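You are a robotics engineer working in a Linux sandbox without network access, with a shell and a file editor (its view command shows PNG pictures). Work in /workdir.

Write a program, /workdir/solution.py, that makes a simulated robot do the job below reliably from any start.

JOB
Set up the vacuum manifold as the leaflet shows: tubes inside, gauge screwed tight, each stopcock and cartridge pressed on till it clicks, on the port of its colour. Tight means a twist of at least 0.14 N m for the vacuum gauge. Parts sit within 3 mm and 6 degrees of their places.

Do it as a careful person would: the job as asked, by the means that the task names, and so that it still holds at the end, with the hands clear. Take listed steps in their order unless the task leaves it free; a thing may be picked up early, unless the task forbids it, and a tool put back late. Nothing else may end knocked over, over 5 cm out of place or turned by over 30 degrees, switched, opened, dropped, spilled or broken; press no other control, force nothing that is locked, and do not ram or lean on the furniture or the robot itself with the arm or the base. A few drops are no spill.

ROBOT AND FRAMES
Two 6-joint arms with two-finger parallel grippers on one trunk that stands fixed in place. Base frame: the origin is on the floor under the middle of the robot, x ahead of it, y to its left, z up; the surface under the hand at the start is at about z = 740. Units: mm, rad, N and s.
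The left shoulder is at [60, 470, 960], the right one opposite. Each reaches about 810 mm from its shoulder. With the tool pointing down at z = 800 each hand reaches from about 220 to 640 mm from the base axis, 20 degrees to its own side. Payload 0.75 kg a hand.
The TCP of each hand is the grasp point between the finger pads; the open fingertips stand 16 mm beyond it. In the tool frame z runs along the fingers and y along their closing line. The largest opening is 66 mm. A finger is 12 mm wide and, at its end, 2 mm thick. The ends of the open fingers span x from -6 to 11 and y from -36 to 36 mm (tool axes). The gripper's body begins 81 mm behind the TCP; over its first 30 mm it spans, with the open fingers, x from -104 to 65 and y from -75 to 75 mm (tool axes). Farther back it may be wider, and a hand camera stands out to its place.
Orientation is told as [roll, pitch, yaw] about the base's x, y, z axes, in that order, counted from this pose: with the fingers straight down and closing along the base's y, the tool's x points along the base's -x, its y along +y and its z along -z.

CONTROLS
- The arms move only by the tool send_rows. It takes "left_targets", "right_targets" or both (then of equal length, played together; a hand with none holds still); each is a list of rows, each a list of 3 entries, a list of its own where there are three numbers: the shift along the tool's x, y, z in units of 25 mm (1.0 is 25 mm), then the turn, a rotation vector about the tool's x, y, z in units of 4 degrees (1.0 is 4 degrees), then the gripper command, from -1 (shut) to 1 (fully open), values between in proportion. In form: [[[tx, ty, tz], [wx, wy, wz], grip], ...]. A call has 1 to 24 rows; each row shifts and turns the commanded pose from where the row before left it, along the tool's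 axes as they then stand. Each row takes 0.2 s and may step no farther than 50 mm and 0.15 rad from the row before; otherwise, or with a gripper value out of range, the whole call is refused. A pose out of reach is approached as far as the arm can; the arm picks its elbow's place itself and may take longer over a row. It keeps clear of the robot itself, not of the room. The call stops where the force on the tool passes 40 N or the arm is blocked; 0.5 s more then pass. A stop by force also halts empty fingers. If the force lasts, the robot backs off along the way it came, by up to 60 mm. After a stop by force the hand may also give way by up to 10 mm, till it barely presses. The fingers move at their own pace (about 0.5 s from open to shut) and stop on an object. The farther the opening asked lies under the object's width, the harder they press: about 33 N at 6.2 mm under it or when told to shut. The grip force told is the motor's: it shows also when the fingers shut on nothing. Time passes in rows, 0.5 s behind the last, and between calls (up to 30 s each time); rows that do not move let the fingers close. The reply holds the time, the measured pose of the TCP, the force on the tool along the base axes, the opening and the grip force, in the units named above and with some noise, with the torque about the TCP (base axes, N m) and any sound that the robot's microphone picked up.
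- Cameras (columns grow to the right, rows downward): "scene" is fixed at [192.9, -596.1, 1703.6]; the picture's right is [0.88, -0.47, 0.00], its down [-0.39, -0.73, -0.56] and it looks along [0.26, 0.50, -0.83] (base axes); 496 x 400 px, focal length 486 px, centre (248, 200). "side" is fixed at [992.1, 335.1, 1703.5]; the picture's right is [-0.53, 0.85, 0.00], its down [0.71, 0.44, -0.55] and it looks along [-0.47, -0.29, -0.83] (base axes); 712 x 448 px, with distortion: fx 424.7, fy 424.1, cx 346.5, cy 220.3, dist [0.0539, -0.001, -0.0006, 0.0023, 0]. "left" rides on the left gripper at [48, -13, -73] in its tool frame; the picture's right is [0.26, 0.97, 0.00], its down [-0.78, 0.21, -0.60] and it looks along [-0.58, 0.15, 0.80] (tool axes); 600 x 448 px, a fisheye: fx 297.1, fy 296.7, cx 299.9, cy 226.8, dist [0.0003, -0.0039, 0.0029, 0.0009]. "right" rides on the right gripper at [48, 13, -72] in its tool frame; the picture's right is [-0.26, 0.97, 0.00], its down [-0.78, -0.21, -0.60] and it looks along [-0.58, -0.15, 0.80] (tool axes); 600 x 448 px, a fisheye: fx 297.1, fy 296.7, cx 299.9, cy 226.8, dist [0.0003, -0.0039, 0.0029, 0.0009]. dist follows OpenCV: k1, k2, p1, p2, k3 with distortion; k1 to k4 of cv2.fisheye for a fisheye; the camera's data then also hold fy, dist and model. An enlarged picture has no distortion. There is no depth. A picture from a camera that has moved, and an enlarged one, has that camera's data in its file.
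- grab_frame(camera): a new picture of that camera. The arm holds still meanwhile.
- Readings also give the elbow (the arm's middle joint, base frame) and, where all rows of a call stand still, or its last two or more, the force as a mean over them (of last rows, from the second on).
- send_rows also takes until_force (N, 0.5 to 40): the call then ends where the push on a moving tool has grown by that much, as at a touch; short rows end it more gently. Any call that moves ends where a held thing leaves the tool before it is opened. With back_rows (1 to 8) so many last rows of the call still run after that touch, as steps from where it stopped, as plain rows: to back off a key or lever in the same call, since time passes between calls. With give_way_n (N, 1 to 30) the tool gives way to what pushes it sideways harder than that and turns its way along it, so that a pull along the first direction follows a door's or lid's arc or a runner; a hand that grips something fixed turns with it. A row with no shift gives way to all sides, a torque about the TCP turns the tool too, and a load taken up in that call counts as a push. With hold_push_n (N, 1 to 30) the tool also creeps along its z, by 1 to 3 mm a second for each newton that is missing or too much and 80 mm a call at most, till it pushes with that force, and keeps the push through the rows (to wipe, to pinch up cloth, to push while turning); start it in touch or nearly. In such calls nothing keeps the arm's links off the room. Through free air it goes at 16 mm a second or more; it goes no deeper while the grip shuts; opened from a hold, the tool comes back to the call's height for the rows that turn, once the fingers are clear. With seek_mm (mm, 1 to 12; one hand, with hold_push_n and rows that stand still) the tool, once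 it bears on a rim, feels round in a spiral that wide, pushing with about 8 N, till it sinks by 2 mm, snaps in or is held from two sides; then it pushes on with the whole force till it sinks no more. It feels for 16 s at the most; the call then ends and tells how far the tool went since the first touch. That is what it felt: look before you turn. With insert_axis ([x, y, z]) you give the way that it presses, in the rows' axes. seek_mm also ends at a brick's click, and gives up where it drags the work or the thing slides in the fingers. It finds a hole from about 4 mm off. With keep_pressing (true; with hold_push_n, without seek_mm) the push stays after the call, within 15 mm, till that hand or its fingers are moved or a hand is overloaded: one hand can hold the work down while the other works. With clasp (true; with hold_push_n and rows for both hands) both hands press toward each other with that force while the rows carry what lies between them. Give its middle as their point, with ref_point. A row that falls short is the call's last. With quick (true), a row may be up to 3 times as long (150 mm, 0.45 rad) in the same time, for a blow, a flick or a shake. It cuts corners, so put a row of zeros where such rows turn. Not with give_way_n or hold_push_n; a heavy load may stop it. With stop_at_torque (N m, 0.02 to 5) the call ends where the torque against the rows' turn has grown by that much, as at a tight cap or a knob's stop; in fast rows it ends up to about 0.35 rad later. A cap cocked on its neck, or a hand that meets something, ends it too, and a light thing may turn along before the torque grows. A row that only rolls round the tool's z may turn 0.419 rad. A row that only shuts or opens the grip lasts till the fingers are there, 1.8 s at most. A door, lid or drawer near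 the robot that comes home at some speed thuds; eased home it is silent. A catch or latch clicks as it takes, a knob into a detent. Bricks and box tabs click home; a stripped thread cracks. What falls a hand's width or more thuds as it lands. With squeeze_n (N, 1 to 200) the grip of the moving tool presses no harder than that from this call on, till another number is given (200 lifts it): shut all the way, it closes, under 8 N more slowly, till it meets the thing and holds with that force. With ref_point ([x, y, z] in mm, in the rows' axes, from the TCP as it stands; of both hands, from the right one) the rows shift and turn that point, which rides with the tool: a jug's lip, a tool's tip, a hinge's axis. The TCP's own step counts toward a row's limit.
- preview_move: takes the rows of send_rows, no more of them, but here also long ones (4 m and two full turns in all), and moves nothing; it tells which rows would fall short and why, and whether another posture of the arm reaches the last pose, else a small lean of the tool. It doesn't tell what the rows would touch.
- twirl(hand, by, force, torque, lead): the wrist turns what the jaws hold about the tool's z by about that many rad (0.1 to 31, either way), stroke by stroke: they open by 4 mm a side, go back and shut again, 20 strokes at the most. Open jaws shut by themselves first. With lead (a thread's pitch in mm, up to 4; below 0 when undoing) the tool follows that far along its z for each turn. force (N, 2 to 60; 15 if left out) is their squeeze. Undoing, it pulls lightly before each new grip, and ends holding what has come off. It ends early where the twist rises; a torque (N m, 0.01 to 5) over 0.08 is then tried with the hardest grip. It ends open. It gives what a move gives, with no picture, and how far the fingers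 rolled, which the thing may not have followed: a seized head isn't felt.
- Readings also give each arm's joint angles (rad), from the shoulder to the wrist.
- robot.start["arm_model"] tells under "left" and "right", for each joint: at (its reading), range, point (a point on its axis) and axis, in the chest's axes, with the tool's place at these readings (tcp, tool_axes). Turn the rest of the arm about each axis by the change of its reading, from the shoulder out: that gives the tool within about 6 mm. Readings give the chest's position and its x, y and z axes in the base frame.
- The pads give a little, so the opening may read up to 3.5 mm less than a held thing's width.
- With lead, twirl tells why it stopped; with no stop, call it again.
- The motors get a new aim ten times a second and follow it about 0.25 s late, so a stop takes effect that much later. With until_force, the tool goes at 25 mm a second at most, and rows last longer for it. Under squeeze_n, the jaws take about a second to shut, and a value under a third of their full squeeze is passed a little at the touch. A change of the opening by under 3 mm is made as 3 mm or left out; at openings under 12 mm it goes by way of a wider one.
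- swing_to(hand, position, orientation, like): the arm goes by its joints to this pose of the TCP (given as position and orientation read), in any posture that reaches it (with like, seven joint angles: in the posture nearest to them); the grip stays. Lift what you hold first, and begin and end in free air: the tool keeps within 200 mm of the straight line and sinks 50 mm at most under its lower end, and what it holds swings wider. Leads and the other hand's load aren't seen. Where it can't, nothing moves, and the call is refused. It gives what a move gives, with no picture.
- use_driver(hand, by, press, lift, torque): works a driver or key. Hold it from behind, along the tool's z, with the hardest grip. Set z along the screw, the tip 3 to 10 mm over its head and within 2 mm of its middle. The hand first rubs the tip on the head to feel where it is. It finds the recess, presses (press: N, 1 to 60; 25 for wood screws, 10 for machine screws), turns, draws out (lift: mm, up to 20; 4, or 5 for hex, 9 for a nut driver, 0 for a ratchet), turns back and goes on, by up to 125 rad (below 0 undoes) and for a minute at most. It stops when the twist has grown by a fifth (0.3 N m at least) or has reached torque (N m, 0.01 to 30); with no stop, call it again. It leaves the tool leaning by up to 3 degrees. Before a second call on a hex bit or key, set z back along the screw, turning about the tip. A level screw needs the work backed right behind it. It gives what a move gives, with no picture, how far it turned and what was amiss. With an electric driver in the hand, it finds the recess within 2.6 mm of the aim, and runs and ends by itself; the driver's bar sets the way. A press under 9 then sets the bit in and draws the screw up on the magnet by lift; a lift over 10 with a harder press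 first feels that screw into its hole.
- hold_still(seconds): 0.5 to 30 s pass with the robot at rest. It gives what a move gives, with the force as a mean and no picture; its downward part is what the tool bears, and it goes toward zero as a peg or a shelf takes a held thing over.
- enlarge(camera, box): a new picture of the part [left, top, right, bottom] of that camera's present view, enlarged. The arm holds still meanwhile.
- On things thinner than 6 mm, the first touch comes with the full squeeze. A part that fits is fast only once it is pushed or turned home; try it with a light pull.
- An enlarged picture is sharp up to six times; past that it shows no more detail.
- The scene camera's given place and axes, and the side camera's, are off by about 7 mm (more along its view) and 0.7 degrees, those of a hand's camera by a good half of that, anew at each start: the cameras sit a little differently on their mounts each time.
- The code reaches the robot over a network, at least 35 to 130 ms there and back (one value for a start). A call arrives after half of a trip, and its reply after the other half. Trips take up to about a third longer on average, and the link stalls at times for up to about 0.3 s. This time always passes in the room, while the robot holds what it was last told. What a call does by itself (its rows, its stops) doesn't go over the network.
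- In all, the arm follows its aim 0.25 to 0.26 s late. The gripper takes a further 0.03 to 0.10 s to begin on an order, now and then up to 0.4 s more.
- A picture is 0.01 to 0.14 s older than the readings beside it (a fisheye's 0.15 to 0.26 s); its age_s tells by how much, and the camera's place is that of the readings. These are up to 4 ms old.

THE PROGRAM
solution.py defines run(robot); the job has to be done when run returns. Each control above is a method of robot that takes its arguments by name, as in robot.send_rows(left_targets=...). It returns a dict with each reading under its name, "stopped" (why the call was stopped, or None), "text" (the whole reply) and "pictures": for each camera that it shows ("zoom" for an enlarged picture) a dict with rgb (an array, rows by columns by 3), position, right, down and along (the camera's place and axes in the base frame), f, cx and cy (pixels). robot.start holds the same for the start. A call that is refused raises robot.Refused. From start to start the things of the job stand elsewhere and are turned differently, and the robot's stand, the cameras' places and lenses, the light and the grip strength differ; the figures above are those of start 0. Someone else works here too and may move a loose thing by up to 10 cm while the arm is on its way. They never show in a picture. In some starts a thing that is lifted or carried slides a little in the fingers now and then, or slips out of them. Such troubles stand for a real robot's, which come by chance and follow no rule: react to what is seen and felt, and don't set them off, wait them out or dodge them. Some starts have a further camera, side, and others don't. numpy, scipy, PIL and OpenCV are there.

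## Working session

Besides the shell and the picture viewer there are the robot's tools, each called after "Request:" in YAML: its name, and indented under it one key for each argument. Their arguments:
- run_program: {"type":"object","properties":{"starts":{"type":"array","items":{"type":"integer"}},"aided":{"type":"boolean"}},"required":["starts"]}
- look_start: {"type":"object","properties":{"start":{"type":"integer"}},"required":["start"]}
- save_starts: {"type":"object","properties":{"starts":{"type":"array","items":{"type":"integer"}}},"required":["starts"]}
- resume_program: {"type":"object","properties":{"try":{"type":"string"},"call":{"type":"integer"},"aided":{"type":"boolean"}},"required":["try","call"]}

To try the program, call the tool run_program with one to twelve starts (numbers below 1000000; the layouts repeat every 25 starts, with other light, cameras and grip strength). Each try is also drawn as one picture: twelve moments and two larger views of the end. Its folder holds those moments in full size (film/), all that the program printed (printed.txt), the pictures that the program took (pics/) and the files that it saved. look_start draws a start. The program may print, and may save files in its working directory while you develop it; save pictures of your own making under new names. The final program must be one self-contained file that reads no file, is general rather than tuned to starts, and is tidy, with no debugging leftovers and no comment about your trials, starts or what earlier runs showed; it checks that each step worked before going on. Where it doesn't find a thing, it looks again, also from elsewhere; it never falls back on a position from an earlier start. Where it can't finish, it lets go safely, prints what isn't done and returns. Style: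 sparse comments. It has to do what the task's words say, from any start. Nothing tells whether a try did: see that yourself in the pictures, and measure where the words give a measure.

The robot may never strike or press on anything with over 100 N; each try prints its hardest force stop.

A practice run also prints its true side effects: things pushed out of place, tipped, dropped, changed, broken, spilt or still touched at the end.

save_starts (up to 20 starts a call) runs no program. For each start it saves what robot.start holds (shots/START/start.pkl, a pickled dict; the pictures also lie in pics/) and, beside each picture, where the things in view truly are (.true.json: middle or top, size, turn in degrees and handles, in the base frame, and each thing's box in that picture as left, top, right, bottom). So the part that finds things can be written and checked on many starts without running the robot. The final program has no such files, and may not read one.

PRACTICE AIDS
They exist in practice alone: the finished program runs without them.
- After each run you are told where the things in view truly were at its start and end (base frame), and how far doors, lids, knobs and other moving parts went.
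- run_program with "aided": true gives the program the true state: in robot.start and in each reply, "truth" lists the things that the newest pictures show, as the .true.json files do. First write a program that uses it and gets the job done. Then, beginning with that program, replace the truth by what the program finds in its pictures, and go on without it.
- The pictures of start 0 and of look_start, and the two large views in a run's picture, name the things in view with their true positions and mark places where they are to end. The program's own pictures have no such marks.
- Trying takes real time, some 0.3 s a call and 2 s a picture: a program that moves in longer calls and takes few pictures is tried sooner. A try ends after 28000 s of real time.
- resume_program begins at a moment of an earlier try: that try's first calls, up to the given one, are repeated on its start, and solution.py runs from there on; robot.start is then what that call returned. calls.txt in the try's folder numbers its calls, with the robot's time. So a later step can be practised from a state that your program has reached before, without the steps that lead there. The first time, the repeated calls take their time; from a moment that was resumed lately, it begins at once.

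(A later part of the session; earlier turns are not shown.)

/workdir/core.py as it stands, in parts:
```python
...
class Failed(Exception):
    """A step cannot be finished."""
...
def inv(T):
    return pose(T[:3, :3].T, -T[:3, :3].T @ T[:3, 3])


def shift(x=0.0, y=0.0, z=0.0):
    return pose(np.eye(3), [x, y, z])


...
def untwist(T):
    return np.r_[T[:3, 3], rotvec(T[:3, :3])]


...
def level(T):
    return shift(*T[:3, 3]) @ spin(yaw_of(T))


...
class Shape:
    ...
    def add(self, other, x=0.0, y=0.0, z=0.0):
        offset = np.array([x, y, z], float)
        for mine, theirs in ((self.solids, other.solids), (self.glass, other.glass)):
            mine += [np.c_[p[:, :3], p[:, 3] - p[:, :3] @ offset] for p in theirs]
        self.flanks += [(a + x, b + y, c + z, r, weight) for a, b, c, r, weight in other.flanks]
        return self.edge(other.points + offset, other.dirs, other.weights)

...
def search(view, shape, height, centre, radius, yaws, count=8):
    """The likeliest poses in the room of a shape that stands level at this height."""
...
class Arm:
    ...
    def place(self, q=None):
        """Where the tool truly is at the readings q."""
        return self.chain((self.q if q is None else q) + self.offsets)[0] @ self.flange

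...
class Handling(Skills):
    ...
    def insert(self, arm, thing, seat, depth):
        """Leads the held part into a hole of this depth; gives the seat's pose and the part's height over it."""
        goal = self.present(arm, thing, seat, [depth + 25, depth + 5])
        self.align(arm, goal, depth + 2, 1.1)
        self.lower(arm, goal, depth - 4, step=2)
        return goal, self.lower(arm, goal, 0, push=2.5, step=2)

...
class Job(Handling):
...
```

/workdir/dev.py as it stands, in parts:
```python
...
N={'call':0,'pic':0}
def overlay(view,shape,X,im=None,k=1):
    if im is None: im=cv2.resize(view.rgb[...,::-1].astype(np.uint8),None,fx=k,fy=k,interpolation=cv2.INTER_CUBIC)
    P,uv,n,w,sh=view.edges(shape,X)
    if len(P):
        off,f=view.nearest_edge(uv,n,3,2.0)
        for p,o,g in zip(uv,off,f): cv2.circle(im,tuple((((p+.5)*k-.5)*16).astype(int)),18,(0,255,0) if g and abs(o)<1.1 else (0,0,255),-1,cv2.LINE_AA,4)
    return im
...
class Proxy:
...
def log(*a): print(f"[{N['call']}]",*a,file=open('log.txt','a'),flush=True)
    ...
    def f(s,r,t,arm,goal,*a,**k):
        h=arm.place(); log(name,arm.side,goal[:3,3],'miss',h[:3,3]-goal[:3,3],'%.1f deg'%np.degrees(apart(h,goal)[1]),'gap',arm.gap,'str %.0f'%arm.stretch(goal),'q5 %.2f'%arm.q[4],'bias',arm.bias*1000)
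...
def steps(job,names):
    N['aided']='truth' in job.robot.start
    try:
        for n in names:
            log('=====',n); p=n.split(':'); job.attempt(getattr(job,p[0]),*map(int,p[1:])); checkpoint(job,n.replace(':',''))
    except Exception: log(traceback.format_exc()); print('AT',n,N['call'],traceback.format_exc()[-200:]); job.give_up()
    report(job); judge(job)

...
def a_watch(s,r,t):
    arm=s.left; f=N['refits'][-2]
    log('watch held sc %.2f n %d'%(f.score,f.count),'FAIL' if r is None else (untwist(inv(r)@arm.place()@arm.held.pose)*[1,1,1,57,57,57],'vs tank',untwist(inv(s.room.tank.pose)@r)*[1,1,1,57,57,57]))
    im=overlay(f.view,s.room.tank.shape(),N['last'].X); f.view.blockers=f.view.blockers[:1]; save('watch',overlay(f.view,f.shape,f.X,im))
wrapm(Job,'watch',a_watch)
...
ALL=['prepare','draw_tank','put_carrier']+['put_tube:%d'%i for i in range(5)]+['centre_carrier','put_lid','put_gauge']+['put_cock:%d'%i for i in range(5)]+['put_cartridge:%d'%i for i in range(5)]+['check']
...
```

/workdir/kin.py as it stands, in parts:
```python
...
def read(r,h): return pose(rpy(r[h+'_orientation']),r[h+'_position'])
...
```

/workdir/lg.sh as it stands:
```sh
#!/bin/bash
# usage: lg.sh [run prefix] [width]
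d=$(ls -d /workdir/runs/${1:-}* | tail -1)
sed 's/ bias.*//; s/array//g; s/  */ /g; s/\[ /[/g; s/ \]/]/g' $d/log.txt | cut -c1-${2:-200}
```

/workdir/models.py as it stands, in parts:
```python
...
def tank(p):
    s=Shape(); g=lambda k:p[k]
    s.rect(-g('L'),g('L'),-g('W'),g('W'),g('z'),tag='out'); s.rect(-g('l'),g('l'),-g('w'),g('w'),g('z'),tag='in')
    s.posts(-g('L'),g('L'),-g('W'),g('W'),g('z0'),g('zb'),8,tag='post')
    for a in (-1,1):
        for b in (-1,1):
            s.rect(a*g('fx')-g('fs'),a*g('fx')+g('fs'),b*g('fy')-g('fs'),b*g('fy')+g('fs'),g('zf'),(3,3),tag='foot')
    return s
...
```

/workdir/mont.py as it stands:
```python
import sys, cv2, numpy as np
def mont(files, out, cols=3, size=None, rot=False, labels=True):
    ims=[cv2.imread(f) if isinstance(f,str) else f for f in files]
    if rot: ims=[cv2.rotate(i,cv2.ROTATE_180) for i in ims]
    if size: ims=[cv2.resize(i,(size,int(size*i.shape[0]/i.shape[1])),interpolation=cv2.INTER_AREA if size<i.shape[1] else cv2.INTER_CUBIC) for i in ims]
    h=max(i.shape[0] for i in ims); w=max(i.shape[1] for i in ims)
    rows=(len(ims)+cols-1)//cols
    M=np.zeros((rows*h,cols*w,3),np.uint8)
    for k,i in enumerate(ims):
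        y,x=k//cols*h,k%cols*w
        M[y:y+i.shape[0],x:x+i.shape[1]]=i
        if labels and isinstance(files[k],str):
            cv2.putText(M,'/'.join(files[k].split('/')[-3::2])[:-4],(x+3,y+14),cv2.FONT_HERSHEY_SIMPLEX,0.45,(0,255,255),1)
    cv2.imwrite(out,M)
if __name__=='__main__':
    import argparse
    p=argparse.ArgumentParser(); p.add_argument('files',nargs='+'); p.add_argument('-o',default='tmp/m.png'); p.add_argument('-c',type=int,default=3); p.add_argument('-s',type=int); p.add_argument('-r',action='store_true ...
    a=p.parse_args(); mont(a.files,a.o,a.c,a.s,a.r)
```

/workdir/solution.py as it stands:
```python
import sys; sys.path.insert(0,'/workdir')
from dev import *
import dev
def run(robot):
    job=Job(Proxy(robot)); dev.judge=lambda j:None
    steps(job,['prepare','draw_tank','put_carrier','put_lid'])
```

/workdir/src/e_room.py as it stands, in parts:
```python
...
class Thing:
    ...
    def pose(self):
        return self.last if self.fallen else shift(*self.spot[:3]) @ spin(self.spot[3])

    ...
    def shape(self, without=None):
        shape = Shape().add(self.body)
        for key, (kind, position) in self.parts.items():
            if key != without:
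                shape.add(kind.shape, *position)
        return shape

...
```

```bash
cd /workdir && python3 tmp/dips.py 058 | cut -c1-190 | sed 's/  */ /g' | sort -k2,2 -s; grep -n -A28 "RETRY" runs/058_start127/log.txt | cut -c1-170 | sed 's/  */ /g' | head -40
```

```text
058_start113 car T bel [-0.9 0.8 0.1] true [ -1.6 1.5 110. 0. 0. ] | end bel [ -1.2 0.2 -15.6 -0.5 -0.4 -0.1] true [-1.6 1.5 83. -1. 0. ] str 581
058_start116 car T bel [0.4 0.1 0. ] true [ 0. -1. 111. 1. 0.] | end bel [ -0.1 0.6 -15.5 -0.7 -0.4 0.5] true [-1. -0. 83. 1. 0.] str 584
058_start125 car T bel [-0.6 0.1 0.2] true [ -0.4 -0.9 112. 0. 0. ] | end bel [ 0.5 0. -13.5 -0. 0.1 -0.1] true [ 1.8 -0.8 85. 0. 0. ] str 560
058_start126 car T bel [ 1.1 -1.2 -0.2] true [ 0.4 -2.2 111. 0. 0. ] | end bel [ 1.1 -1.3 -13.2 0.2 -0.1 -0.1] true [ 1.2 -3.4 86. 0. 0. ] str 565
058_start127 car T bel [-0.7 0.8 0.1] true [ -1.2 -0.7 109. 1. 0. ] | end bel [ 1.2 0.1 -12.8 0.4 -0. 0.1] true [ 0.7 -1.2 86. 1. 1. ] str 580
058_start129 car T bel [ 0.6 0.4 -0.2] true [ 1. -0.3 112. 0. 0. ] | end bel [ -0.6 0.3 -12.3 -0.3 0. -0.4] true [-1. 0.3 86. 0. 0. ] str 576
058_start132 car T bel [-0. 2.2 -0.1] true [ 0. 0. 110. 0. 1.] | end bel [ 1.3 0.7 -14.9 -0.3 -0.2 0.3] true [ 1. -1. 83. 0. 1.] str 576
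058_start133 car T bel [ 1. -0.7 0.1] true [ 0.9 -1.1 111. 0. 0. ] | end bel [ 0.7 0.2 -15. -0.1 0.3 -0.2] true [ 1. -0.1 83. -1. 1. ] str 572
058_start136 car T bel [-1.2 1.8 -0.1] true [ -3. 1. 109. 0. 0.] | end bel [ 0.8 0.4 -13.8 0.2 -0.1 0.1] true [-1. -1. 85. 1. 1.] str 565
058_start63 car T bel [-0.5 -0.3 -0.2] true [ -0.5 -1.9 112. 0. 0. ] | end bel [ 1.1 -1.1 -12.1 0. -0.1 -0.1] true [ 1.4 -2.4 86. 0. 0. ] str 589
058_start66 car T bel [ 2.1 -1.5 -0.3] true [ 0. -2. 109. 0. 1.] | end bel [ 0.5 0.9 -15.6 -0.1 -0.2 0.4] true [-1. -0. 83. 0. 1.] str 577
058_start71 car T bel [ 1.6 -0.7 -0.2] true [ 0.7 -1.2 112. 0. 0. ] | end bel [ 1.5 -1.2 -12.1 -0.3 -0.7 0.2] true [-0.3 -1. 86. 1. 0. ] str 583
058_start113 lid T bel [ 0.9 1.3 -0.1] true [ 0.6 1.9 90. -1. 0. ] | end bel [ 0.8 0.1 -13.7 -0.1 -0.1 0.1] true [ 1.2 0.7 62. 0. 0. ] str 509
058_start116 lid T bel [0.9 3.2 0. ] true [ 1. 1. 88. 1. 0.] | end bel [ 0.6 1.7 -12.8 0.1 -0.2 -0.1] true [ 1. 0. 62. 0. 0.] str 524
058_start125 lid T bel [ 0.1 -1.1 0. ] true [ 0.9 -0.4 88. 0. 0. ] | end bel [ 0.8 -0.3 -13.2 -0.2 -0. 0. ] true [ 1.3 0.5 62. 0. 0. ] str 507
058_start126 lid T bel [ 0.8 -0.8 -0. ] true [ 1.2 0.7 89. 0. 1. ] | end bel [ 0. -0.1 -13. -0.3 0.3 0.2] true [ 1.2 0.7 63. 0. 1. ] str 530
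058_start127 lid T bel [-0. -0.6 0.5] true [-1.7 1.5 88. 1. 1. ] | end bel [ 2.2 -1.7 -11.3 -0.4 0.1 0.1] true [ 1.2 0.7 64. 0. 1. ] str 473
058_start129 lid T bel [ 0.6 -0.6 -0. ] true [ 0.3 1. 89. 0. 0. ] | end bel [ 1.3 -0.6 -12.7 0. -0. -0.1] true [ 1.5 1.7 62. 0. 0. ] str 514
058_start132 lid T bel [0.7 1.4 0.1] true [ 1. 2. 88. 0. 0.] | end bel [ 0.7 0.2 -13. 0.1 -0.3 -0.2] true [ 1. 1. 62. 0. 0.] str 504
058_start133 lid T bel [-0.2 -0.1 -0.2] true [ 1.7 -3.2 87. 0. 0. ] | end bel [ 0.1 2.5 -12.1 -0. -0.2 -0.2] true [ 1.9 -1.2 62. 0. 0. ] str 525
058_start136 lid T bel [ 0.6 0.8 -0. ] true [ 0. 2. 88. 0. 1.] | end bel [ 1.3 0.3 -13. 0. 0.1 -0.2] true [ 1. 1. 62. 0. 0.] str 510
058_start63 lid T bel [-0.6 2.6 0.3] true [-0.2 3.2 88. 1. 0. ] | end bel [ 1.1 -0.5 -12.1 -0. -0.8 0. ] true [ 1.2 0.7 63. 0. 1. ] str 511
058_start66 lid T bel [1.4 0.1 0. ] true [ 1. -1. 88. 1. 0.] | end bel [ 0.6 0.3 -12.5 -0. -0.2 0. ] true [ 1. 0. 62. 1. 0.] str 522
058_start71 lid T bel [-0.4 0.2 0. ] true [-0.4 2.2 88. 0. 0. ] | end bel [ 0.8 -0.6 -11.7 -0.3 -0.1 -0.1] true [ 1.5 1.7 63. 0. 0. ] str 507
144:[123] RETRY Lost('the lid has slipped out of the fingers')
145-[123] checkpoint retry123
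146-[124] jaws [('left', 0.0, 0.0, 26.2, array([626.7, 357.2, 905.2]))]
147-[125] jaws [('left', 20.0, 20.0, 0.0, array([627.5, 355.5, 905.3]))]
148-[127] slide left [614.5 356.6 963.5] miss [ 1.2 -2.7 1. ] 1.0 deg gap 20.0 str 587 q5 1.59 bias [ 0.4 -1.8 -3.6 -1. 1.4 0.2]
149-[128] slide right [ 201.5 -124.9 1040.8] miss [1.2 0. 0. ] 0.2 deg gap 65.9 str 365 q5 0.85 bias [ 0.3 -1.8 0.3 -4.9 -0.9 2. ]
150-[132] TRUTH [('manifold tank', [328.0, 22.0, 793.0], 0, -75.0), ('manifold lid', [642.0, 354.0, 763.0], 0, -83.0)]
151-[133] travel right [ 330. -423. 989.9] miss [ 1.4 -2.4 1.3] 0.2 deg gap 65.9 str 357 q5 1.29 bias [ 2.2 -1.9 1. -4.7 -0.9 3.8]
152-[135] travel left [562. 346.7 959.6] miss [ 0.2 -3. -2. ] 0.4 deg gap 65.9 str 515 q5 1.18 bias [ 1.3 -2.4 -4.2 -0.8 3.2 0.4]
153-[136] fit_fallen lid 3087 [645.3 347.6 776.7] lean 0 yaw -84 0.76/367/1.0/0 0.76/367/1.0/0 0.76/366/1.0/0 11.2s
154-[137] fit_fallen lid 616 [645.8 348.7 775.7] lean 0 yaw -84 0.81/367/1.0/0 0.81/367/1.0/0 0.80/366/1.0/0 8.8s
155-[139] travel left [629.9 354.2 821.8] miss [-1.9 -0.4 -4.5] 0.6 deg gap 65.9 str 565 q5 1.24 bias [ 1.8 -3.5 -4.2 -1.4 2.3 -0.5]
156-[140] fit_fallen lid 63 [646.3 347.8 777.5] lean 0 yaw -84 0.86/345/0.8/0 0.86/345/0.8/0 0.86/345/0.8/0 2.0s
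157-[140] measure left lid (array([646.5, 347.8, 743.5]), -83.9, 'lean 0.4') sc 0.86 sh 0.80 n 345 d [0.9 0.5 1.8] [ 0.1 -0. 0.1] 2.1s
158-[141] slide left [630.4 353.3 819.6] miss [ 1.8 -0. 2.2] 0.3 deg gap 45.9 str 565 q5 1.23 bias [ 1.8 -3.5 -4.2 -1.4 2.3 -0.5]
159-[142] slide left [630.4 353.3 783.6] miss [-0.9 -0.5 0.2] 0.3 deg gap 45.9 str 563 q5 1.16 bias [ 1.8 -3. -4.8 -0.5 2. -1.6]
160-[143] fit_fallen lid 63 [646.4 348.3 777.6] lean 0 yaw -84 0.84/341/0.7/0 0.84/341/0.7/0 0.84/340/0.7/0 1.7s
161-[143] measure left lid (array([646.5, 348.3, 743.6]), -83.9, 'lean 0.2') sc 0.84 sh 0.67 n 341 d [-0.6 0. 0.2] [-0.2 0.2 0. ] 1.7s
162-[144] slide left [630.5 353.7 783.9] miss [-0.6 -0.6 -0.1] 0.3 deg gap 45.9 str 564 q5 1.17 bias [ 1.8 -3. -5.5 0.5 2. -2.7]
163-[145] jaws [('left', 0.0, 29.6, 33.2, array([629.9, 353.2, 783.8]))]
164-[146] slide left [629.9 353.2 823.8] miss [ 0.3 -0.4 1.5] 0.3 deg gap 29.6 str 565 q5 1.24 bias [ 1.8 -3. -5.5 0.5 2. -2.7]
165-[147] inspect lid True sc 0.84 sh 0.66 n 293 pinch [ 0.5 0.1 11.8] tip d [-0. 0.2 -0. ] rot [-0.2 -0.1 -0.1] lean 0.5 gap 29.6 0.3s
166-[148] travel right [ 201. -123. 1040.4] miss [0.9 1. 5.2] 0.7 deg gap 65.9 str 366 q5 0.85 bias [ 2.7 -1.2 3.1 -5.4 -1.5 3.8]
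167-[150] travel left [312.3 19.8 902.6] miss [ 1.7 -0.5 6.3] 1.1 deg gap 29.6 str 468 q5 0.81 bias [ 1.8 -0. -5.7 1.9 3.4 -2.4]
168-[151] inspect lid True sc 0.82 sh 0.66 n 289 pinch [ 0.4 0.1 12.1] tip d [0. 0. 0.3] rot [-0.1 0.2 0. ] lean 0.8 gap 29.6 0.3s
169-[152] measure right tank (array([328.6, 17.4, 739.2]), -75.4, 'lean 0.3') sc 0.96 sh 0.38 n 238 d [-0.2 0. -0.2] [ 0.3 -0.1 -0.1] 0.1s
170-[152] watch held sc 0.88 n 345 (array([ 2.6, -1.6, 129.2, 0. , -0.7, 0.2]), 'vs tank', array([-1. , 3.2, 0. , 0. , 0. , 0.3]))
171-[153] slide left [315. 21.8 896.8] miss [ 0.3 -0.7 5.3] 1.0 deg gap 29.6 str 466 q5 0.79 bias [ 1.8 3. -7.5 1.9 6.4 -2.6]
172-[154] slide left [315. 21.8 896.8] miss [-0.9 -0.8 2.4] 0.4 deg gap 29.6 str 466 q5 0.80 bias [ 1.8 4.3 -7.5 1.9 7. -2.6]
```

```bash
cd /workdir && python3 - <<'E'
s=open('dev.py').read()
s=s.replace("""    im=overlay(f.view,s.room.tank.shape(),N['last'].X)""","""    if r is not None: log('raw',untwist(inv(level(arm.place()@arm.held.pose@inv(f.X)@N['slot'].X))@arm.place()@arm.held.pose)[:3])
    im=overlay(f.view,s.room.tank.shape(),N['last'].X)""")
open('dev.py','w').write(s)
E
cat > tmp/regrip.py <<'E'
import sys; sys.path.insert(0,'/workdir')
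from dev import *
import dev
done=set()
_d=Job.dip_in
def d2(s,rim,dip):
    name=s.left.held.name
    if name not in done:
        done.add(name)
        _d(s,rim@shift(-6 if name=='lid' else 0,-5,0),dip)
        raise Failed('forced: '+name)
    return _d(s,rim,dip)
Job.dip_in=d2
def run(robot):
    steps(Job(Proxy(robot)),ALL)
E
cp tmp/regrip.py solution.py
```

```text
(no output)
```

Request:
run_program:
  starts: [161,137,138,139]
  aided: true

```text
start 161: the program ran to its end; ended at 1307 s after 656 calls; force stops 0; side effects: none; picture: runs/059_start161/film.png
truly, at the start (base frame, mm): manifold tank middle [458.0, 19.0, 793.0], turned -92.0 degrees; tube carrier middle [450.0, 383.0, 786.0], turned -117.0 degrees; manifold lid middle [635.0, 360.0, 763.0], turned -90.0 degrees; collection tube middle [626.0, -219.0, 787.0], turned -87.0 degrees; collection tube middle [627.0, -259.0, 787.0], turned -87.0 degrees; collection tube middle [629.0, -299.0, 787.0], turned -87.0 degrees; collection tube middle [631.0, -339.0, 787.0], turned -87.0 degrees; collection tube middle [633.0, -379.0, 787.0], turned -87.0 degrees; red stopcock middle [419.0, -236.0, 764.0], turned -89.0 degrees; red cartridge middle [559.0, -293.0, 782.0], turned -87.0 degrees; yellow stopcock middle [420.0, -316.0, 764.0], turned -89.0 degrees; yellow cartridge middle [554.0, -173.0, 782.0], turned -87.0 degrees; green stopcock middle [418.0, -156.0, 764.0], turned -89.0 degrees; green cartridge middle [561.0, -333.0, 782.0], turned -87.0 degrees; blue stopcock middle [419.0, -196.0, 764.0], turned -89.0 degrees; blue cartridge middle [557.0, -253.0, 782.0], turned -87.0 degrees
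truly, at the end (base frame, mm): manifold tank middle [302.0, 8.0, 793.0], turned -90.0 degrees; tube carrier middle [302.0, 7.0, 794.0], turned -90.0 degrees; manifold lid middle [301.0, 7.0, 855.0], turned -90.0 degrees; collection tube middle [287.0, 73.0, 794.0], turned -19.0 degrees; collection tube middle [288.0, 107.0, 794.0], turned -19.0 degrees; red stopcock middle [286.0, 105.0, 887.0], turned -91.0 degrees; red cartridge middle [286.0, 107.0, 933.0], turned -110.0 degrees; yellow stopcock middle [286.0, 70.0, 887.0], turned -91.0 degrees; yellow cartridge middle [286.0, 72.0, 933.0], turned -97.0 degrees; green stopcock middle [286.0, 35.0, 887.0], turned -91.0 degrees; green cartridge middle [286.0, 37.0, 933.0], turned -60.0 degrees; blue stopcock middle [286.0, 0.0, 887.0], turned -91.0 degrees; blue cartridge middle [286.0, 2.0, 933.0], turned -70.0 degrees; purple stopcock middle [286.0, -35.0, 887.0], turned -91.0 degrees; purple cartridge middle [286.0, -33.0, 933.0], turned -42.0 degrees; vacuum gauge middle [285.0, -93.0, 891.0], turned 107.0 degrees
Trying again: forced: tube carrier
Trying again: forced: lid
JUDGE OK worst 2.2 mm 1 deg yaws [-1.0, -1.0, -1.0, -1.0, -1.0] calls 656

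start 137: the program ran to its end; ended at 1415 s after 703 calls; force stops 0; side effects: none; picture: runs/059_start137/film.png
truly, at the start (base frame, mm): manifold tank middle [479.0, 62.0, 793.0], turned -100.0 degrees; tube carrier middle [445.0, 390.0, 786.0], turned -69.0 degrees; manifold lid middle [630.0, 371.0, 763.0], turned -91.0 degrees; collection tube middle [661.0, -169.0, 787.0], turned -88.0 degrees; collection tube middle [662.0, -209.0, 787.0], turned -88.0 degrees; collection tube middle [664.0, -249.0, 787.0], turned -88.0 degrees; collection tube middle [666.0, -289.0, 787.0], turned -88.0 degrees; collection tube middle [667.0, -329.0, 787.0], turned -88.0 degrees; red stopcock middle [393.0, -216.0, 764.0], turned -86.0 degrees; red cartridge middle [556.0, -273.0, 782.0], turned -98.0 degrees; yellow stopcock middle [399.0, -296.0, 764.0], turned -86.0 degrees; yellow cartridge middle [572.0, -154.0, 782.0], turned -98.0 degrees; green stopcock middle [388.0, -136.0, 764.0], turned -86.0 degrees; green cartridge middle [551.0, -312.0, 782.0], turned -98.0 degrees; blue stopcock middle [390.0, -176.0, 764.0], turned -86.0 degrees; blue cartridge middle [562.0, -233.0, 782.0], turned -98.0 degrees
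truly, at the end (base frame, mm): manifold tank middle [326.0, 45.0, 793.0], turned -74.0 degrees; tube carrier middle [327.0, 45.0, 794.0], turned -74.0 degrees; manifold lid middle [327.0, 44.0, 855.0], turned -73.0 degrees; collection tube middle [325.0, 3.0, 794.0], turned 16.0 degrees; collection tube middle [305.0, 70.0, 794.0], turned -92.0 degrees; collection tube middle [294.0, 103.0, 794.0], turned 34.0 degrees; collection tube middle [285.0, 137.0, 794.0], turned -14.0 degrees; red stopcock middle [285.0, 134.0, 887.0], turned -73.0 degrees; red cartridge middle [284.0, 136.0, 933.0], turned -114.0 degrees; yellow stopcock middle [295.0, 100.0, 887.0], turned -74.0 degrees; yellow cartridge middle [294.0, 102.0, 933.0], turned -114.0 degrees; green stopcock middle [305.0, 67.0, 887.0], turned -73.0 degrees; green cartridge middle [303.0, 69.0, 933.0], turned -48.0 degrees; blue stopcock middle [315.0, 33.0, 887.0], turned -73.0 degrees; blue cartridge middle [314.0, 35.0, 933.0], turned -74.0 degrees; purple stopcock middle [325.0, 0.0, 887.0], turned -74.0 degrees
Trying again: forced: tube carrier
Trying again: forced: lid
Trying again: the lid has slipped out of the fingers
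JUDGE ('BAD', 2, ['vacuum gauge unseen', 'purple cartridge unseen']) worst 2.5 mm 2 deg yaws [1.0, 0.0, 1.0, 1.0, 0.0] calls 703

start 138: the program ran to its end; ended at 1282 s after 665 calls; force stops 0; side effects: none; picture: runs/059_start138/film.png
truly, at the start (base frame, mm): manifold tank middle [481.0, 58.0, 793.0], turned -75.0 degrees; tube carrier middle [466.0, 351.0, 786.0], turned -80.0 degrees; manifold lid middle [635.0, 360.0, 763.0], turned -90.0 degrees; collection tube middle [659.0, -156.0, 787.0], turned -91.0 degrees; collection tube middle [658.0, -196.0, 787.0], turned -91.0 degrees; collection tube middle [657.0, -236.0, 787.0], turned -91.0 degrees; collection tube middle [657.0, -276.0, 787.0], turned -91.0 degrees; collection tube middle [656.0, -316.0, 787.0], turned -91.0 degrees; red stopcock middle [364.0, -304.0, 764.0], turned -89.0 degrees; red cartridge middle [581.0, -280.0, 782.0], turned -86.0 degrees; yellow stopcock middle [365.0, -384.0, 764.0], turned -89.0 degrees; yellow cartridge middle [572.0, -160.0, 782.0], turned -86.0 degrees; green stopcock middle [362.0, -224.0, 764.0], turned -89.0 degrees; green cartridge middle [584.0, -320.0, 782.0], turned -86.0 degrees; blue stopcock middle [363.0, -264.0, 764.0], turned -89.0 degrees; blue cartridge middle [578.0, -240.0, 782.0], turned -86.0 degrees
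truly, at the end (base frame, mm): manifold tank middle [326.0, 20.0, 793.0], turned -75.0 degrees; tube carrier middle [326.0, 20.0, 794.0], turned -75.0 degrees; manifold lid middle [326.0, 20.0, 855.0], turned -75.0 degrees; collection tube middle [286.0, 113.0, 794.0], turned -24.0 degrees; red stopcock middle [286.0, 111.0, 887.0], turned -76.0 degrees; red cartridge middle [285.0, 112.0, 933.0], turned -115.0 degrees; yellow stopcock middle [295.0, 77.0, 887.0], turned -76.0 degrees; yellow cartridge middle [294.0, 79.0, 933.0], turned -104.0 degrees; green stopcock middle [304.0, 43.0, 887.0], turned -75.0 degrees; green cartridge middle [304.0, 45.0, 933.0], turned -14.0 degrees; blue stopcock middle [313.0, 9.0, 887.0], turned -75.0 degrees; blue cartridge middle [313.0, 11.0, 933.0], turned -64.0 degrees; purple stopcock middle [323.0, -24.0, 887.0], turned -75.0 degrees; purple cartridge middle [323.0, -23.0, 933.0], turned -45.0 degrees; vacuum gauge middle [338.0, -81.0, 891.0], turned 112.0 degrees; valve holder middle [365.0, -335.0, 748.0], turned -89.0 degrees
Trying again: forced: tube carrier
Trying again: forced: lid
JUDGE OK worst 1.4 mm 1 deg yaws [-1.0, -1.0, 0.0, 0.0, 0.0] calls 665

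start 139: the program ran to its end; ended at 585 s after 365 calls; force stops 0; side effects: none; picture: runs/059_start139/film.png
truly, at the start (base frame, mm): manifold tank middle [498.0, 0.0, 793.0], turned -87.0 degrees; tube carrier middle [403.0, 314.0, 786.0], turned -114.0 degrees; manifold lid middle [628.0, 343.0, 763.0], turned -89.0 degrees; collection tube middle [656.0, -163.0, 787.0], turned -97.0 degrees; collection tube middle [652.0, -203.0, 787.0], turned -97.0 degrees; collection tube middle [647.0, -243.0, 787.0], turned -97.0 degrees; collection tube middle [643.0, -283.0, 787.0], turned -97.0 degrees; collection tube middle [638.0, -322.0, 787.0], turned -97.0 degrees; red stopcock middle [356.0, -253.0, 764.0], turned -68.0 degrees; red cartridge middle [558.0, -309.0, 782.0], turned -97.0 degrees; yellow stopcock middle [386.0, -327.0, 764.0], turned -68.0 degrees; yellow cartridge middle [572.0, -190.0, 782.0], turned -97.0 degrees; green stopcock middle [326.0, -179.0, 764.0], turned -68.0 degrees; green cartridge middle [553.0, -349.0, 782.0], turned -97.0 degrees; blue stopcock middle [341.0, -216.0, 764.0], turned -68.0 degrees; blue cartridge middle [563.0, -270.0, 782.0], turned -97.0 degrees
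truly, at the end (base frame, mm): manifold tank middle [313.0, 21.0, 793.0], turned -85.0 degrees; tube carrier middle [310.0, 24.0, 794.0], turned -85.0 degrees; manifold lid middle [628.0, 343.0, 763.0], turned -89.0 degrees; collection tube middle [656.0, -163.0, 787.0], turned -97.0 degrees; collection tube middle [652.0, -203.0, 787.0], turned -97.0 degrees; collection tube middle [647.0, -243.0, 787.0], turned -97.0 degrees; collection tube middle [643.0, -283.0, 787.0], turned -97.0 degrees; collection tube middle [641.0, -320.0, 788.0], turned -82.0 degrees; red stopcock middle [356.0, -253.0, 764.0], turned -68.0 degrees; red cartridge middle [558.0, -309.0, 782.0], turned -97.0 degrees; yellow stopcock middle [386.0, -327.0, 764.0], turned -68.0 degrees; yellow cartridge middle [572.0, -190.0, 782.0], turned -97.0 degrees; green stopcock middle [326.0, -179.0, 764.0], turned -68.0 degrees; green cartridge middle [553.0, -349.0, 782.0], turned -97.0 degrees; blue stopcock middle [341.0, -216.0, 764.0], turned -68.0 degrees; blue cartridge middle [563.0, -270.0, 782.0], turned -97.0 degrees
Trying again: forced: tube carrier
Trying again: a tube could not be taken
Trying again: a tube could not be taken
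Trying again: a tube could not be taken
Trying again: a tube could not be taken
AT put_tube:0 353 t,*a,**k); return r
                             ~^^^^^^^^^^
  File "/workdir/core.py", line 1768, in take
    raise Failed(f'a {kind.name} could not be taken')
core.Failed: a tube could not be taken

JUDGE ('BAD', 18, ['tube carrier', 'manifold lid', 'vacuum gauge unseen', 'red stopcock', 'red cartridge']) worst 527.8 mm 17 deg yaws [17.0, 17.0, 17.0, 17.0] calls 365
```

```bash
cd /workdir && ./lg.sh 059_start139 190 | awk '/put_tube:0/{f=1} f' | head -60; ./lg.sh 059_start139 190 | grep -n "tube rack" | head -5
```

```text
[143] ===== put_tube:0
[145] travel right [639.1 -325.1 860.6] miss [-3. -2.6 -2.1] 0.3 deg gap 65.9 str 498 q5 0.66
[146] measure right tube rack (([655.7, -242. , 740.1]), -96.7, 'lean 0.5') sc 0.80 sh 0.63 n 471 d [-0.8 -0.6 -0.6] [-0.8 0.6 0.4] 0.9s
[147] slide right [641.9 -325.3 856.1] miss [0.4 -0.9 -1.1] 0.3 deg gap 26.9 str 500 q5 0.68
[148] slide right [641.9 -325.3 825.1] miss [1.6 0.3 -0.3] 0.4 deg gap 26.9 str 497 q5 0.61
[149] measure right tube rack (([656.5, -242.1, 740.3]), -96.7, 'lean 0.2') sc 0.88 sh 0.38 n 331 d [0.3 0.7 -0.1] [-0.3 0.3 0.1] 0.7s
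[150] slide right [642.4 -325.2 825.5] miss [0.3 -0.1 -1.4] 0.3 deg gap 26.9 str 497 q5 0.62
[151] jaws [('right', 0.0, 0.0, 25.0, ([642.8, -324.7, 825.]))]
[152] jaws [('right', 28, 27.9, 0.0, ([642.7, -324.1, 825.3]))]
[153] slide right [642.7 -324.1 865.3] miss [0.4 0.9 -1.3] 0.5 deg gap 27.9 str 503 q5 0.71
[154] travel right [641.7 -324.5 860.7] miss [0.1 1.7 0.2] 0.5 deg gap 66.0 str 500 q5 0.68
[155] measure right tube rack (([656.8, -242.3, 740.]), -96.9, 'lean 0.3') sc 0.78 sh 0.69 n 494 d [0.6 0.4 -0.5] [-0.3 -0.1 -0.1] 1.0s
[156] slide right [642.5 -324.9 856.5] miss [0.9 0. -1.8] 0.5 deg gap 27.0 str 501 q5 0.70
[157] slide right [642.5 -324.9 825.5] miss [-0.7 -1. 0.6] 0.2 deg gap 27.0 str 497 q5 0.61
[158] measure right tube rack (([656.7, -242.1, 740.9]), -96.8, 'lean 0.2') sc 0.89 sh 0.38 n 337 d [0.4 0.1 0.5] [-0.2 0.1 0.] 0.7s
[159] slide right [642.5 -325. 826.1] miss [-0.4 -0.6 -1.2] 0.4 deg gap 27.0 str 497 q5 0.62
[160] jaws [('right', 0.0, 0.0, 25.2, ([641.6, -325.6, 824.7]))]
[161] jaws [('right', 28, 27.9, 0.0, ([641.7, -325.7, 824.9]))]
[162] slide right [641.7 -325.7 864.9] miss [-0.1 0.9 -1.5] 0.4 deg gap 27.9 str 502 q5 0.71
[163] travel right [642.2 -324.5 860.8] miss [1. 0.7 2.5] 0.4 deg gap 66.0 str 500 q5 0.69
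[164] measure right tube rack (([657.3, -242.1, 739.8]), -96.9, 'lean 0.2') sc 0.79 sh 0.71 n 505 d [0.4 0.6 -0.7] [-0.1 -0.2 -0.1] 0.9s
[165] slide right [642.9 -324.6 856.4] miss [-0.5 0.1 -0.1] 0.3 deg gap 27.0 str 501 q5 0.68
[166] slide right [642.9 -324.6 825.4] miss [0.5 0.2 -2.] 0.2 deg gap 27.0 str 497 q5 0.61
[167] measure right tube rack (([657. , -241.7, 740.8]), -96.7, 'lean 0.3') sc 0.89 sh 0.37 n 331 d [-0. 0.1 0.4] [-0.1 0.3 0.1] 0.7s
[168] jaws [('right', 0.0, 0.0, 25.2, ([644.3, -324.1, 824.4]))]
[169] jaws [('right', 28, 27.9, 0.1, ([644.5, -324.1, 824.7]))]
[170] slide right [644.5 -324.1 864.7] miss [-1.4 0.3 -1.3] 0.4 deg gap 27.9 str 503 q5 0.71
[171] travel right [642. -323.5 860.8] miss [0.3 0.8 -0.5] 0.4 deg gap 66.0 str 495 q5 0.64
[172] measure right tube rack (([657.1, -242. , 740.5]), -96.7, 'lean 0.4') sc 0.73 sh 0.74 n 364 d [0.2 0.1 0.1] [-0.4 0.2 0.1] 0.9s
[173] slide right [642.7 -324.1 856.7] miss [-1.5 -0.2 0.] 0.1 deg gap 27.0 str 496 q5 0.63
[174] slide right [642.7 -324.1 825.7] miss [-1.7 -0.3 -0.] 0.5 deg gap 27.0 str 492 q5 0.56
[175] measure right tube rack (([657.4, -241.8, 739.9]), -96.8, 'lean 0.4') sc 0.78 sh 0.44 n 266 d [-0. 0.3 -0.6] [-0.4 -0. -0.] 0.7s
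[176] slide right [642.9 -323.6 825.4] miss [-2.2 1.5 0.5] 0.4 deg gap 27.0 str 493 q5 0.56
[177] slide right [642.9 -323.6 825.4] miss [-1.8 1. -1.5] 0.4 deg gap 27.0 str 493 q5 0.56
[178] slide right [642.9 -323.6 825.4] miss [0.5 0.7 1.2] 0.2 deg gap 27.0 str 493 q5 0.57
[179] jaws [('right', 0.0, 0.0, 25.3, ([643.6, -322.9, 826.9]))]
[180] jaws [('right', 28, 27.9, 0.0, ([643.8, -322.8, 827.1]))]
[181] slide right [643.8 -322.8 867.1] miss [0.8 1.1 -0.8] 0.3 deg gap 27.9 str 499 q5 0.67
[181] RETRY Failed('a tube could not be taken')
[181] checkpoint retry181
[182] slide left [326.5 425.2 992.2] miss [0.1 -0.1 0.1] 0.0 deg gap 66.0 str 353 q5 1.34
[183] slide right [645. -321.5 867.] miss [1.7 0.8 3.4] 0.1 deg gap 27.9 str 501 q5 0.68
[187] TRUTH [('manifold tank', [313.0, 21.0, 793.0], 0, -85.0)]
[188] travel right [642. -326.5 859.6] miss [1.4 -0.3 0.] 0.3 deg gap 66.0 str 483 q5 0.62
[189] measure right tube rack (([657.4, -242.6, 740.3]), -96.9, 'lean 0.2') sc 0.72 sh 0.73 n 465 d [1.5 0.5 -0.4] [-0. -0.3 -0.2] 0.9s
[190] slide right [642.2 -327. 855.8] miss [1.6 1.1 0.3] 0.5 deg gap 27.0 str 483 q5 0.61
[191] slide right [642.2 -327. 824.8] miss [0.6 -0.2 0.8] 0.1 deg gap 27.0 str 481 q5 0.57
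[192] measure right tube rack (([657.3, -241.9, 740.8]), -96.9, 'lean 0.1') sc 0.72 sh 0.42 n 283 d [0.6 0.5 0.3] [0.1 -0.2 -0.2] 0.7s
[193] jaws [('right', 0.0, 0.0, 25.3, ([642.9, -327.1, 825.2]))]
[194] jaws [('right', 28, 27.9, 0.0, ([642.9, -326.8, 825.4]))]
[195] slide right [642.9 -326.8 865.4] miss [-0.5 -0.1 -1.9] 0.4 deg gap 27.9 str 484 q5 0.63
[196] travel right [642.5 -325.6 860.3] miss [-0.8 0.6 -1.3] 0.4 deg gap 66.0 str 496 q5 0.70
[197] measure right tube rack (([657.3, -241.6, 740.7]), -96.8, 'lean 0.0') sc 0.71 sh 0.69 n 446 d [0.2 0.4 0.2] [-0. 0. -0.1] 0.8s
[198] slide right [642.9 -325.8 856.5] miss [-0.3 -0.5 -0.3] 0.5 deg gap 27.0 str 496 q5 0.69
[199] slide right [642.9 -325.8 825.5] miss [1. -0.1 -0.] 0.2 deg gap 27.0 str 493 q5 0.63
[200] measure right tube rack (([656.9, -241.5, 741.4]), -96.6, 'lean 0.4') sc 0.75 sh 0.39 n 278 d [0.1 -0.1 0.9] [0.1 0.4 0.1] 0.7s
[201] slide right [642.5 -326.3 825.6] miss [-0.6 0.4 -1.8] 0.3 deg gap 27.0 str 492 q5 0.63
[202] jaws [('right', 0.0, 0.0, 25.1, ([641.7, -325.9, 824.1]))]
[203] jaws [('right', 28, 27.9, 0.0, ([641.5, -325.7, 824.2]))]
[204] slide right [641.5 -325.7 864.2] miss [-0.2 0.3 -2.1] 0.2 deg gap 27.9 str 495 q5 0.70
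52:[40] hunt right tube rack None all 0.63/0.89 0.65/0.83 0.65/0.87 0.58/0.64 0.36/0.83 0.62/0.45 0.59/0.60 0.31/0.93 0.60/0.77 0.68/0.87 0.66/0.87 0.68/0.85 0.65/0.86 0.59/0.77 0.57/0.81 0.63/
59:[46] hunt right tube rack (([639.4, -240.1, 741.9]), -96.0, 'lean 0.8', '0.69 0.60') all 0.75/0.44 0.69/0.60 0.44/0.90 0.60/0.56 0.35/0.76 0.37/0.69 0.63/0.61 0.34/0.75 0.61/0.44 0.71/0.60 0
62:[48] measure right tube rack (([646.5, -241.4, 738.9]), -96.3, 'lean 0.1') sc 0.84 sh 0.79 n 507 d [1.8 2.5 -3.5] [-0.1 -0.2 0.2] 1.4s
166:[146] measure right tube rack (([655.7, -242. , 740.1]), -96.7, 'lean 0.5') sc 0.80 sh 0.63 n 471 d [-0.8 -0.6 -0.6] [-0.8 0.6 0.4] 0.9s
169:[149] measure right tube rack (([656.5, -242.1, 740.3]), -96.7, 'lean 0.2') sc 0.88 sh 0.38 n 331 d [0.3 0.7 -0.1] [-0.3 0.3 0.1] 0.7s
```

```bash
cd /workdir && O=runs/059_start139/ov; python3 mont.py $O/048*.jpg $O/146*.jpg $O/149*.jpg $O/155*.jpg $O/158*.jpg $O/175*.jpg -o tmp/a.png -c 3 -s 560; grep -E "lens|calib" runs/059_start139/log.txt; grep -h "lens right" runs/05[789]*/log.txt | cut -c1-90
```

```text
[5] lens left True 0.98 [ 39.8  -6.9 -71.4] [-31.3 -24.1  72.5] 0.1s
[22] lens right False 0.72 [ 48.1  13.6 -74.2] [-25.7 -33.4 100.8] 0.1s
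[24] lens right False 0.62 [ 48.1  13.6 -74.2] [-25.7 -33.4 100.8] 0.1s
[26] lens right False 0.59 [ 48.1  13.6 -74.2] [-25.7 -33.4 100.8] 0.1s
[28] lens right False 0.75 [ 48.1  13.6 -74.2] [-25.7 -33.4 100.8] 0.1s
[30] lens right False 0.57 [ 48.1  13.6 -74.2] [-25.7 -33.4 100.8] 0.1s
[32] lens right False 0.54 [ 48.1  13.6 -74.2] [-25.7 -33.4 100.8] 0.1s
[34] lens right False 0.52 [ 48.1  13.6 -74.2] [-25.7 -33.4 100.8] 0.1s
[36] lens right False 0.72 [ 48.1  13.6 -74.2] [-25.7 -33.4 100.8] 0.1s
[38] lens right False 0.71 [ 48.1  13.6 -74.2] [-25.7 -33.4 100.8] 0.1s
[361] calib left [ 0.5 -0.2  0.3 -0.6 -2.4  0.6] [ 2.6  0.  -1.7] [-0.2  0.4  1.7]
[361] calib right [-0.2 -0.  -0.4  0.9 -2.2  0.8] [-8.4  0.   8.2] [-0.3  0.3  2.3]
[22] lens right True 1.00 [ 50.4  15.5 -77.9] [-25.6 -33.1 101.2] 0.1s
[22] lens right True 0.99 [ 45.3  14.  -71.5] [-25.8 -33.2 101.3] 0.1s
[22] lens right True 0.99 [ 42.3   8.5 -65.5] [-25.7 -33.4 101. ] 0.1s
[22] lens right True 0.99 [ 43.8   9.7 -59.8] [-25.4 -33.2 101. ] 0.1s
[22] lens right True 0.99 [ 47.8  12.3 -70.6] [-25.5 -33.5 100.7] 0.1s
[22] lens right True 0.99 [ 48.7  13.8 -71.8] [-25.5 -33.4 101. ] 0.1s
[22] lens right True 0.99 [ 46.6  10.8 -73.8] [-25.7 -33.4 101. ] 0.1s
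[22] lens right True 1.00 [ 45.9  16.9 -74.7] [-25.5 -33.5 100.7] 0.1s
[22] lens right True 0.99 [ 42.    6.8 -66.9] [-25.5 -33.6 100.7] 0.1s
[22] lens right True 0.99 [ 43.5  12.3 -76.7] [-25.4 -33.3 101. ] 0.1s
[22] lens right True 1.00 [ 46.1  12.2 -70.9] [-25.8 -33.5 101.1] 0.1s
[22] lens right True 0.99 [ 46.3  15.4 -69.2] [-25.6 -33.6 100.8] 0.1s
[22] lens right True 1.00 [ 45.7  11.6 -66.7] [-25.4 -33.4 100.6] 0.1s
[22] lens right True 1.00 [ 46.9  16.2 -75.9] [-25.8 -33.3 101. ] 0.1s
[22] lens right True 1.00 [ 50.4  15.5 -77.9] [-25.6 -33.1 101.2] 0.1s
[22] lens right True 0.99 [ 45.3  13.9 -71.5] [-25.8 -33.2 101.3] 0.1s
[22] lens right True 0.99 [ 42.3   8.5 -65.5] [-25.7 -33.4 101. ] 0.1s
[22] lens right True 0.99 [ 47.8  12.3 -70.6] [-25.5 -33.5 100.7] 0.1s
[22] lens right True 1.00 [ 45.9  16.9 -74.7] [-25.5 -33.5 100.7] 0.1s
[22] lens right True 0.99 [ 42.    6.8 -66.9] [-25.5 -33.6 100.7] 0.1s
[22] lens right True 0.99 [ 46.3  15.4 -69.2] [-25.6 -33.6 100.8] 0.1s
[22] lens right True 0.99 [ 41.8  15.7 -67.5] [-25.5 -33.3 100.7] 0.1s
[22] lens right True 1.00 [ 43.3  10.6 -74.4] [-25.6 -33.5 100.8] 0.1s
[22] lens right True 0.99 [ 44.3  15.5 -75. ] [-25.5 -33.4 100.9] 0.1s
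[22] lens right True 0.99 [ 47.8  10.  -75.4] [-25.5 -33.3 101. ] 0.1s
[22] lens right True 1.00 [ 44.9  14.5 -75.5] [-25.7 -33.5 100.8] 0.1s
[22] lens right False 0.72 [ 48.1  13.6 -74.2] [-25.7 -33.4 100.8] 0.1s
[24] lens right False 0.62 [ 48.1  13.6 -74.2] [-25.7 -33.4 100.8] 0.1s
[26] lens right False 0.59 [ 48.1  13.6 -74.2] [-25.7 -33.4 100.8] 0.1s
[28] lens right False 0.75 [ 48.1  13.6 -74.2] [-25.7 -33.4 100.8] 0.1s
[30] lens right False 0.57 [ 48.1  13.6 -74.2] [-25.7 -33.4 100.8] 0.1s
[32] lens right False 0.54 [ 48.1  13.6 -74.2] [-25.7 -33.4 100.8] 0.1s
[34] lens right False 0.52 [ 48.1  13.6 -74.2] [-25.7 -33.4 100.8] 0.1s
[36] lens right False 0.72 [ 48.1  13.6 -74.2] [-25.7 -33.4 100.8] 0.1s
[38] lens right False 0.71 [ 48.1  13.6 -74.2] [-25.7 -33.4 100.8] 0.1s
[22] lens right True 1.00 [ 49.   13.1 -77.9] [-25.6 -33.6 100.4] 0.1s
```

View /workdir/tmp/a.png

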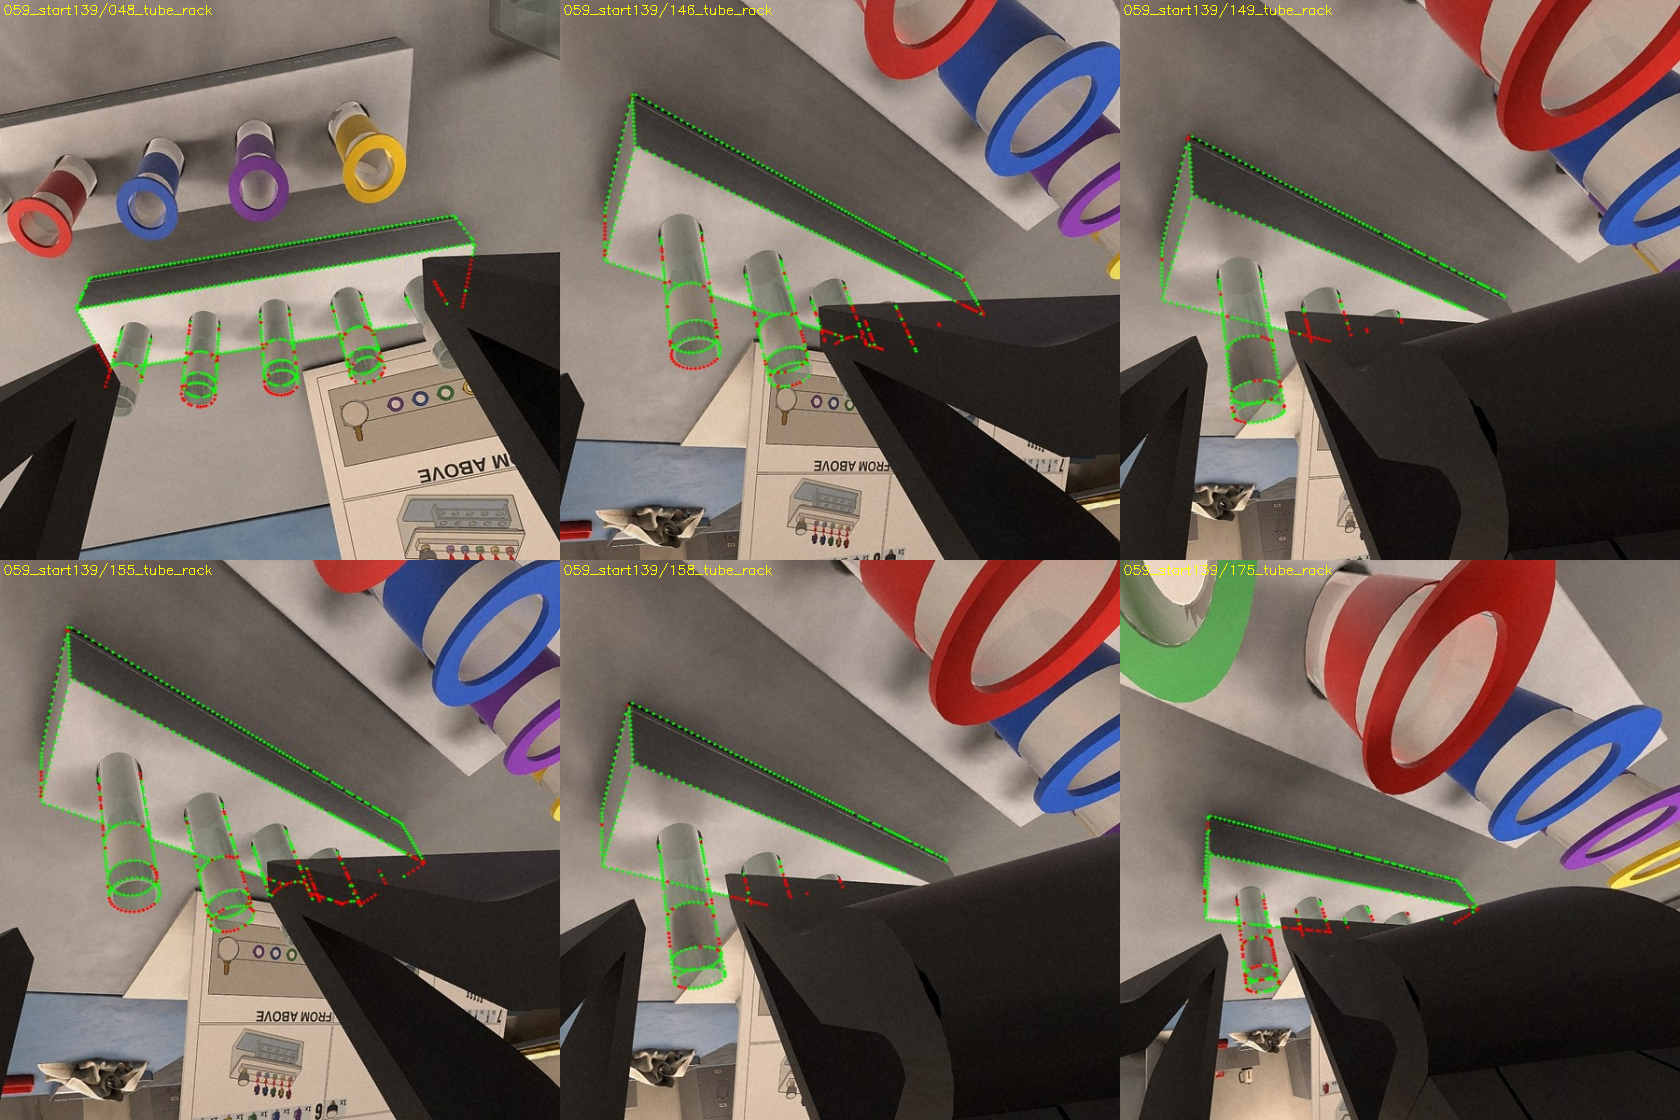

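```bash
cd /workdir && ls runs/059_start139/pics | sed -n 20,40p | tr '\n' ' '; O=runs/059_start139/ov; python3 mont.py $O/022*.jpg $O/028*.jpg $O/036*.jpg -o tmp/a.png -c 3 -s 560; grep -h "lens " runs/0[2-5]*/log.txt | python3 -c "
import sys,re,numpy as np
R={'left':set(),'right':set()};F=0
for l in sys.stdin:
    m=re.search(r'lens (\w+) (\w+) ([\d.]+) \[(.*?)\]',l)
    if not m: continue
    if m[2]=='True': R[m[1]].add(tuple(np.round(np.array(m[4].split(),float))))
    else: F+=1
for k,v in R.items(): v=np.array(list(v)); print(k,len(v),v.mean(0),v.std(0),v.min(0),v.max(0))
print(F)"; grep -l "lens .* False" runs/0[2-5]*/log.txt
```

```text
018_left.png 021_zoom.json 021_zoom.png 023_zoom.json 023_zoom.png 027_zoom.json 027_zoom.png 030_zoom.json 030_zoom.png 032_zoom.json 032_zoom.png 035_zoom.json 035_zoom.png 037_zoom.json 037_zoom.png 040_zoom.json 040_zoom.png 042_zoom.json 042_zoom.png 045_zoom.json 045_zoom.png left 106 [ 45.20754717 -13.05660377 -72.80188679] [3.17037282 2.80777287 4.27237685] [ 37. -20. -81.] [ 53.  -7. -64.]
right 100 [ 45.09  12.7  -72.78] [2.902051   2.39374184 3.86155409] [ 37.   7. -83.] [ 53.  18. -60.]
9
runs/059_start139/log.txt
```

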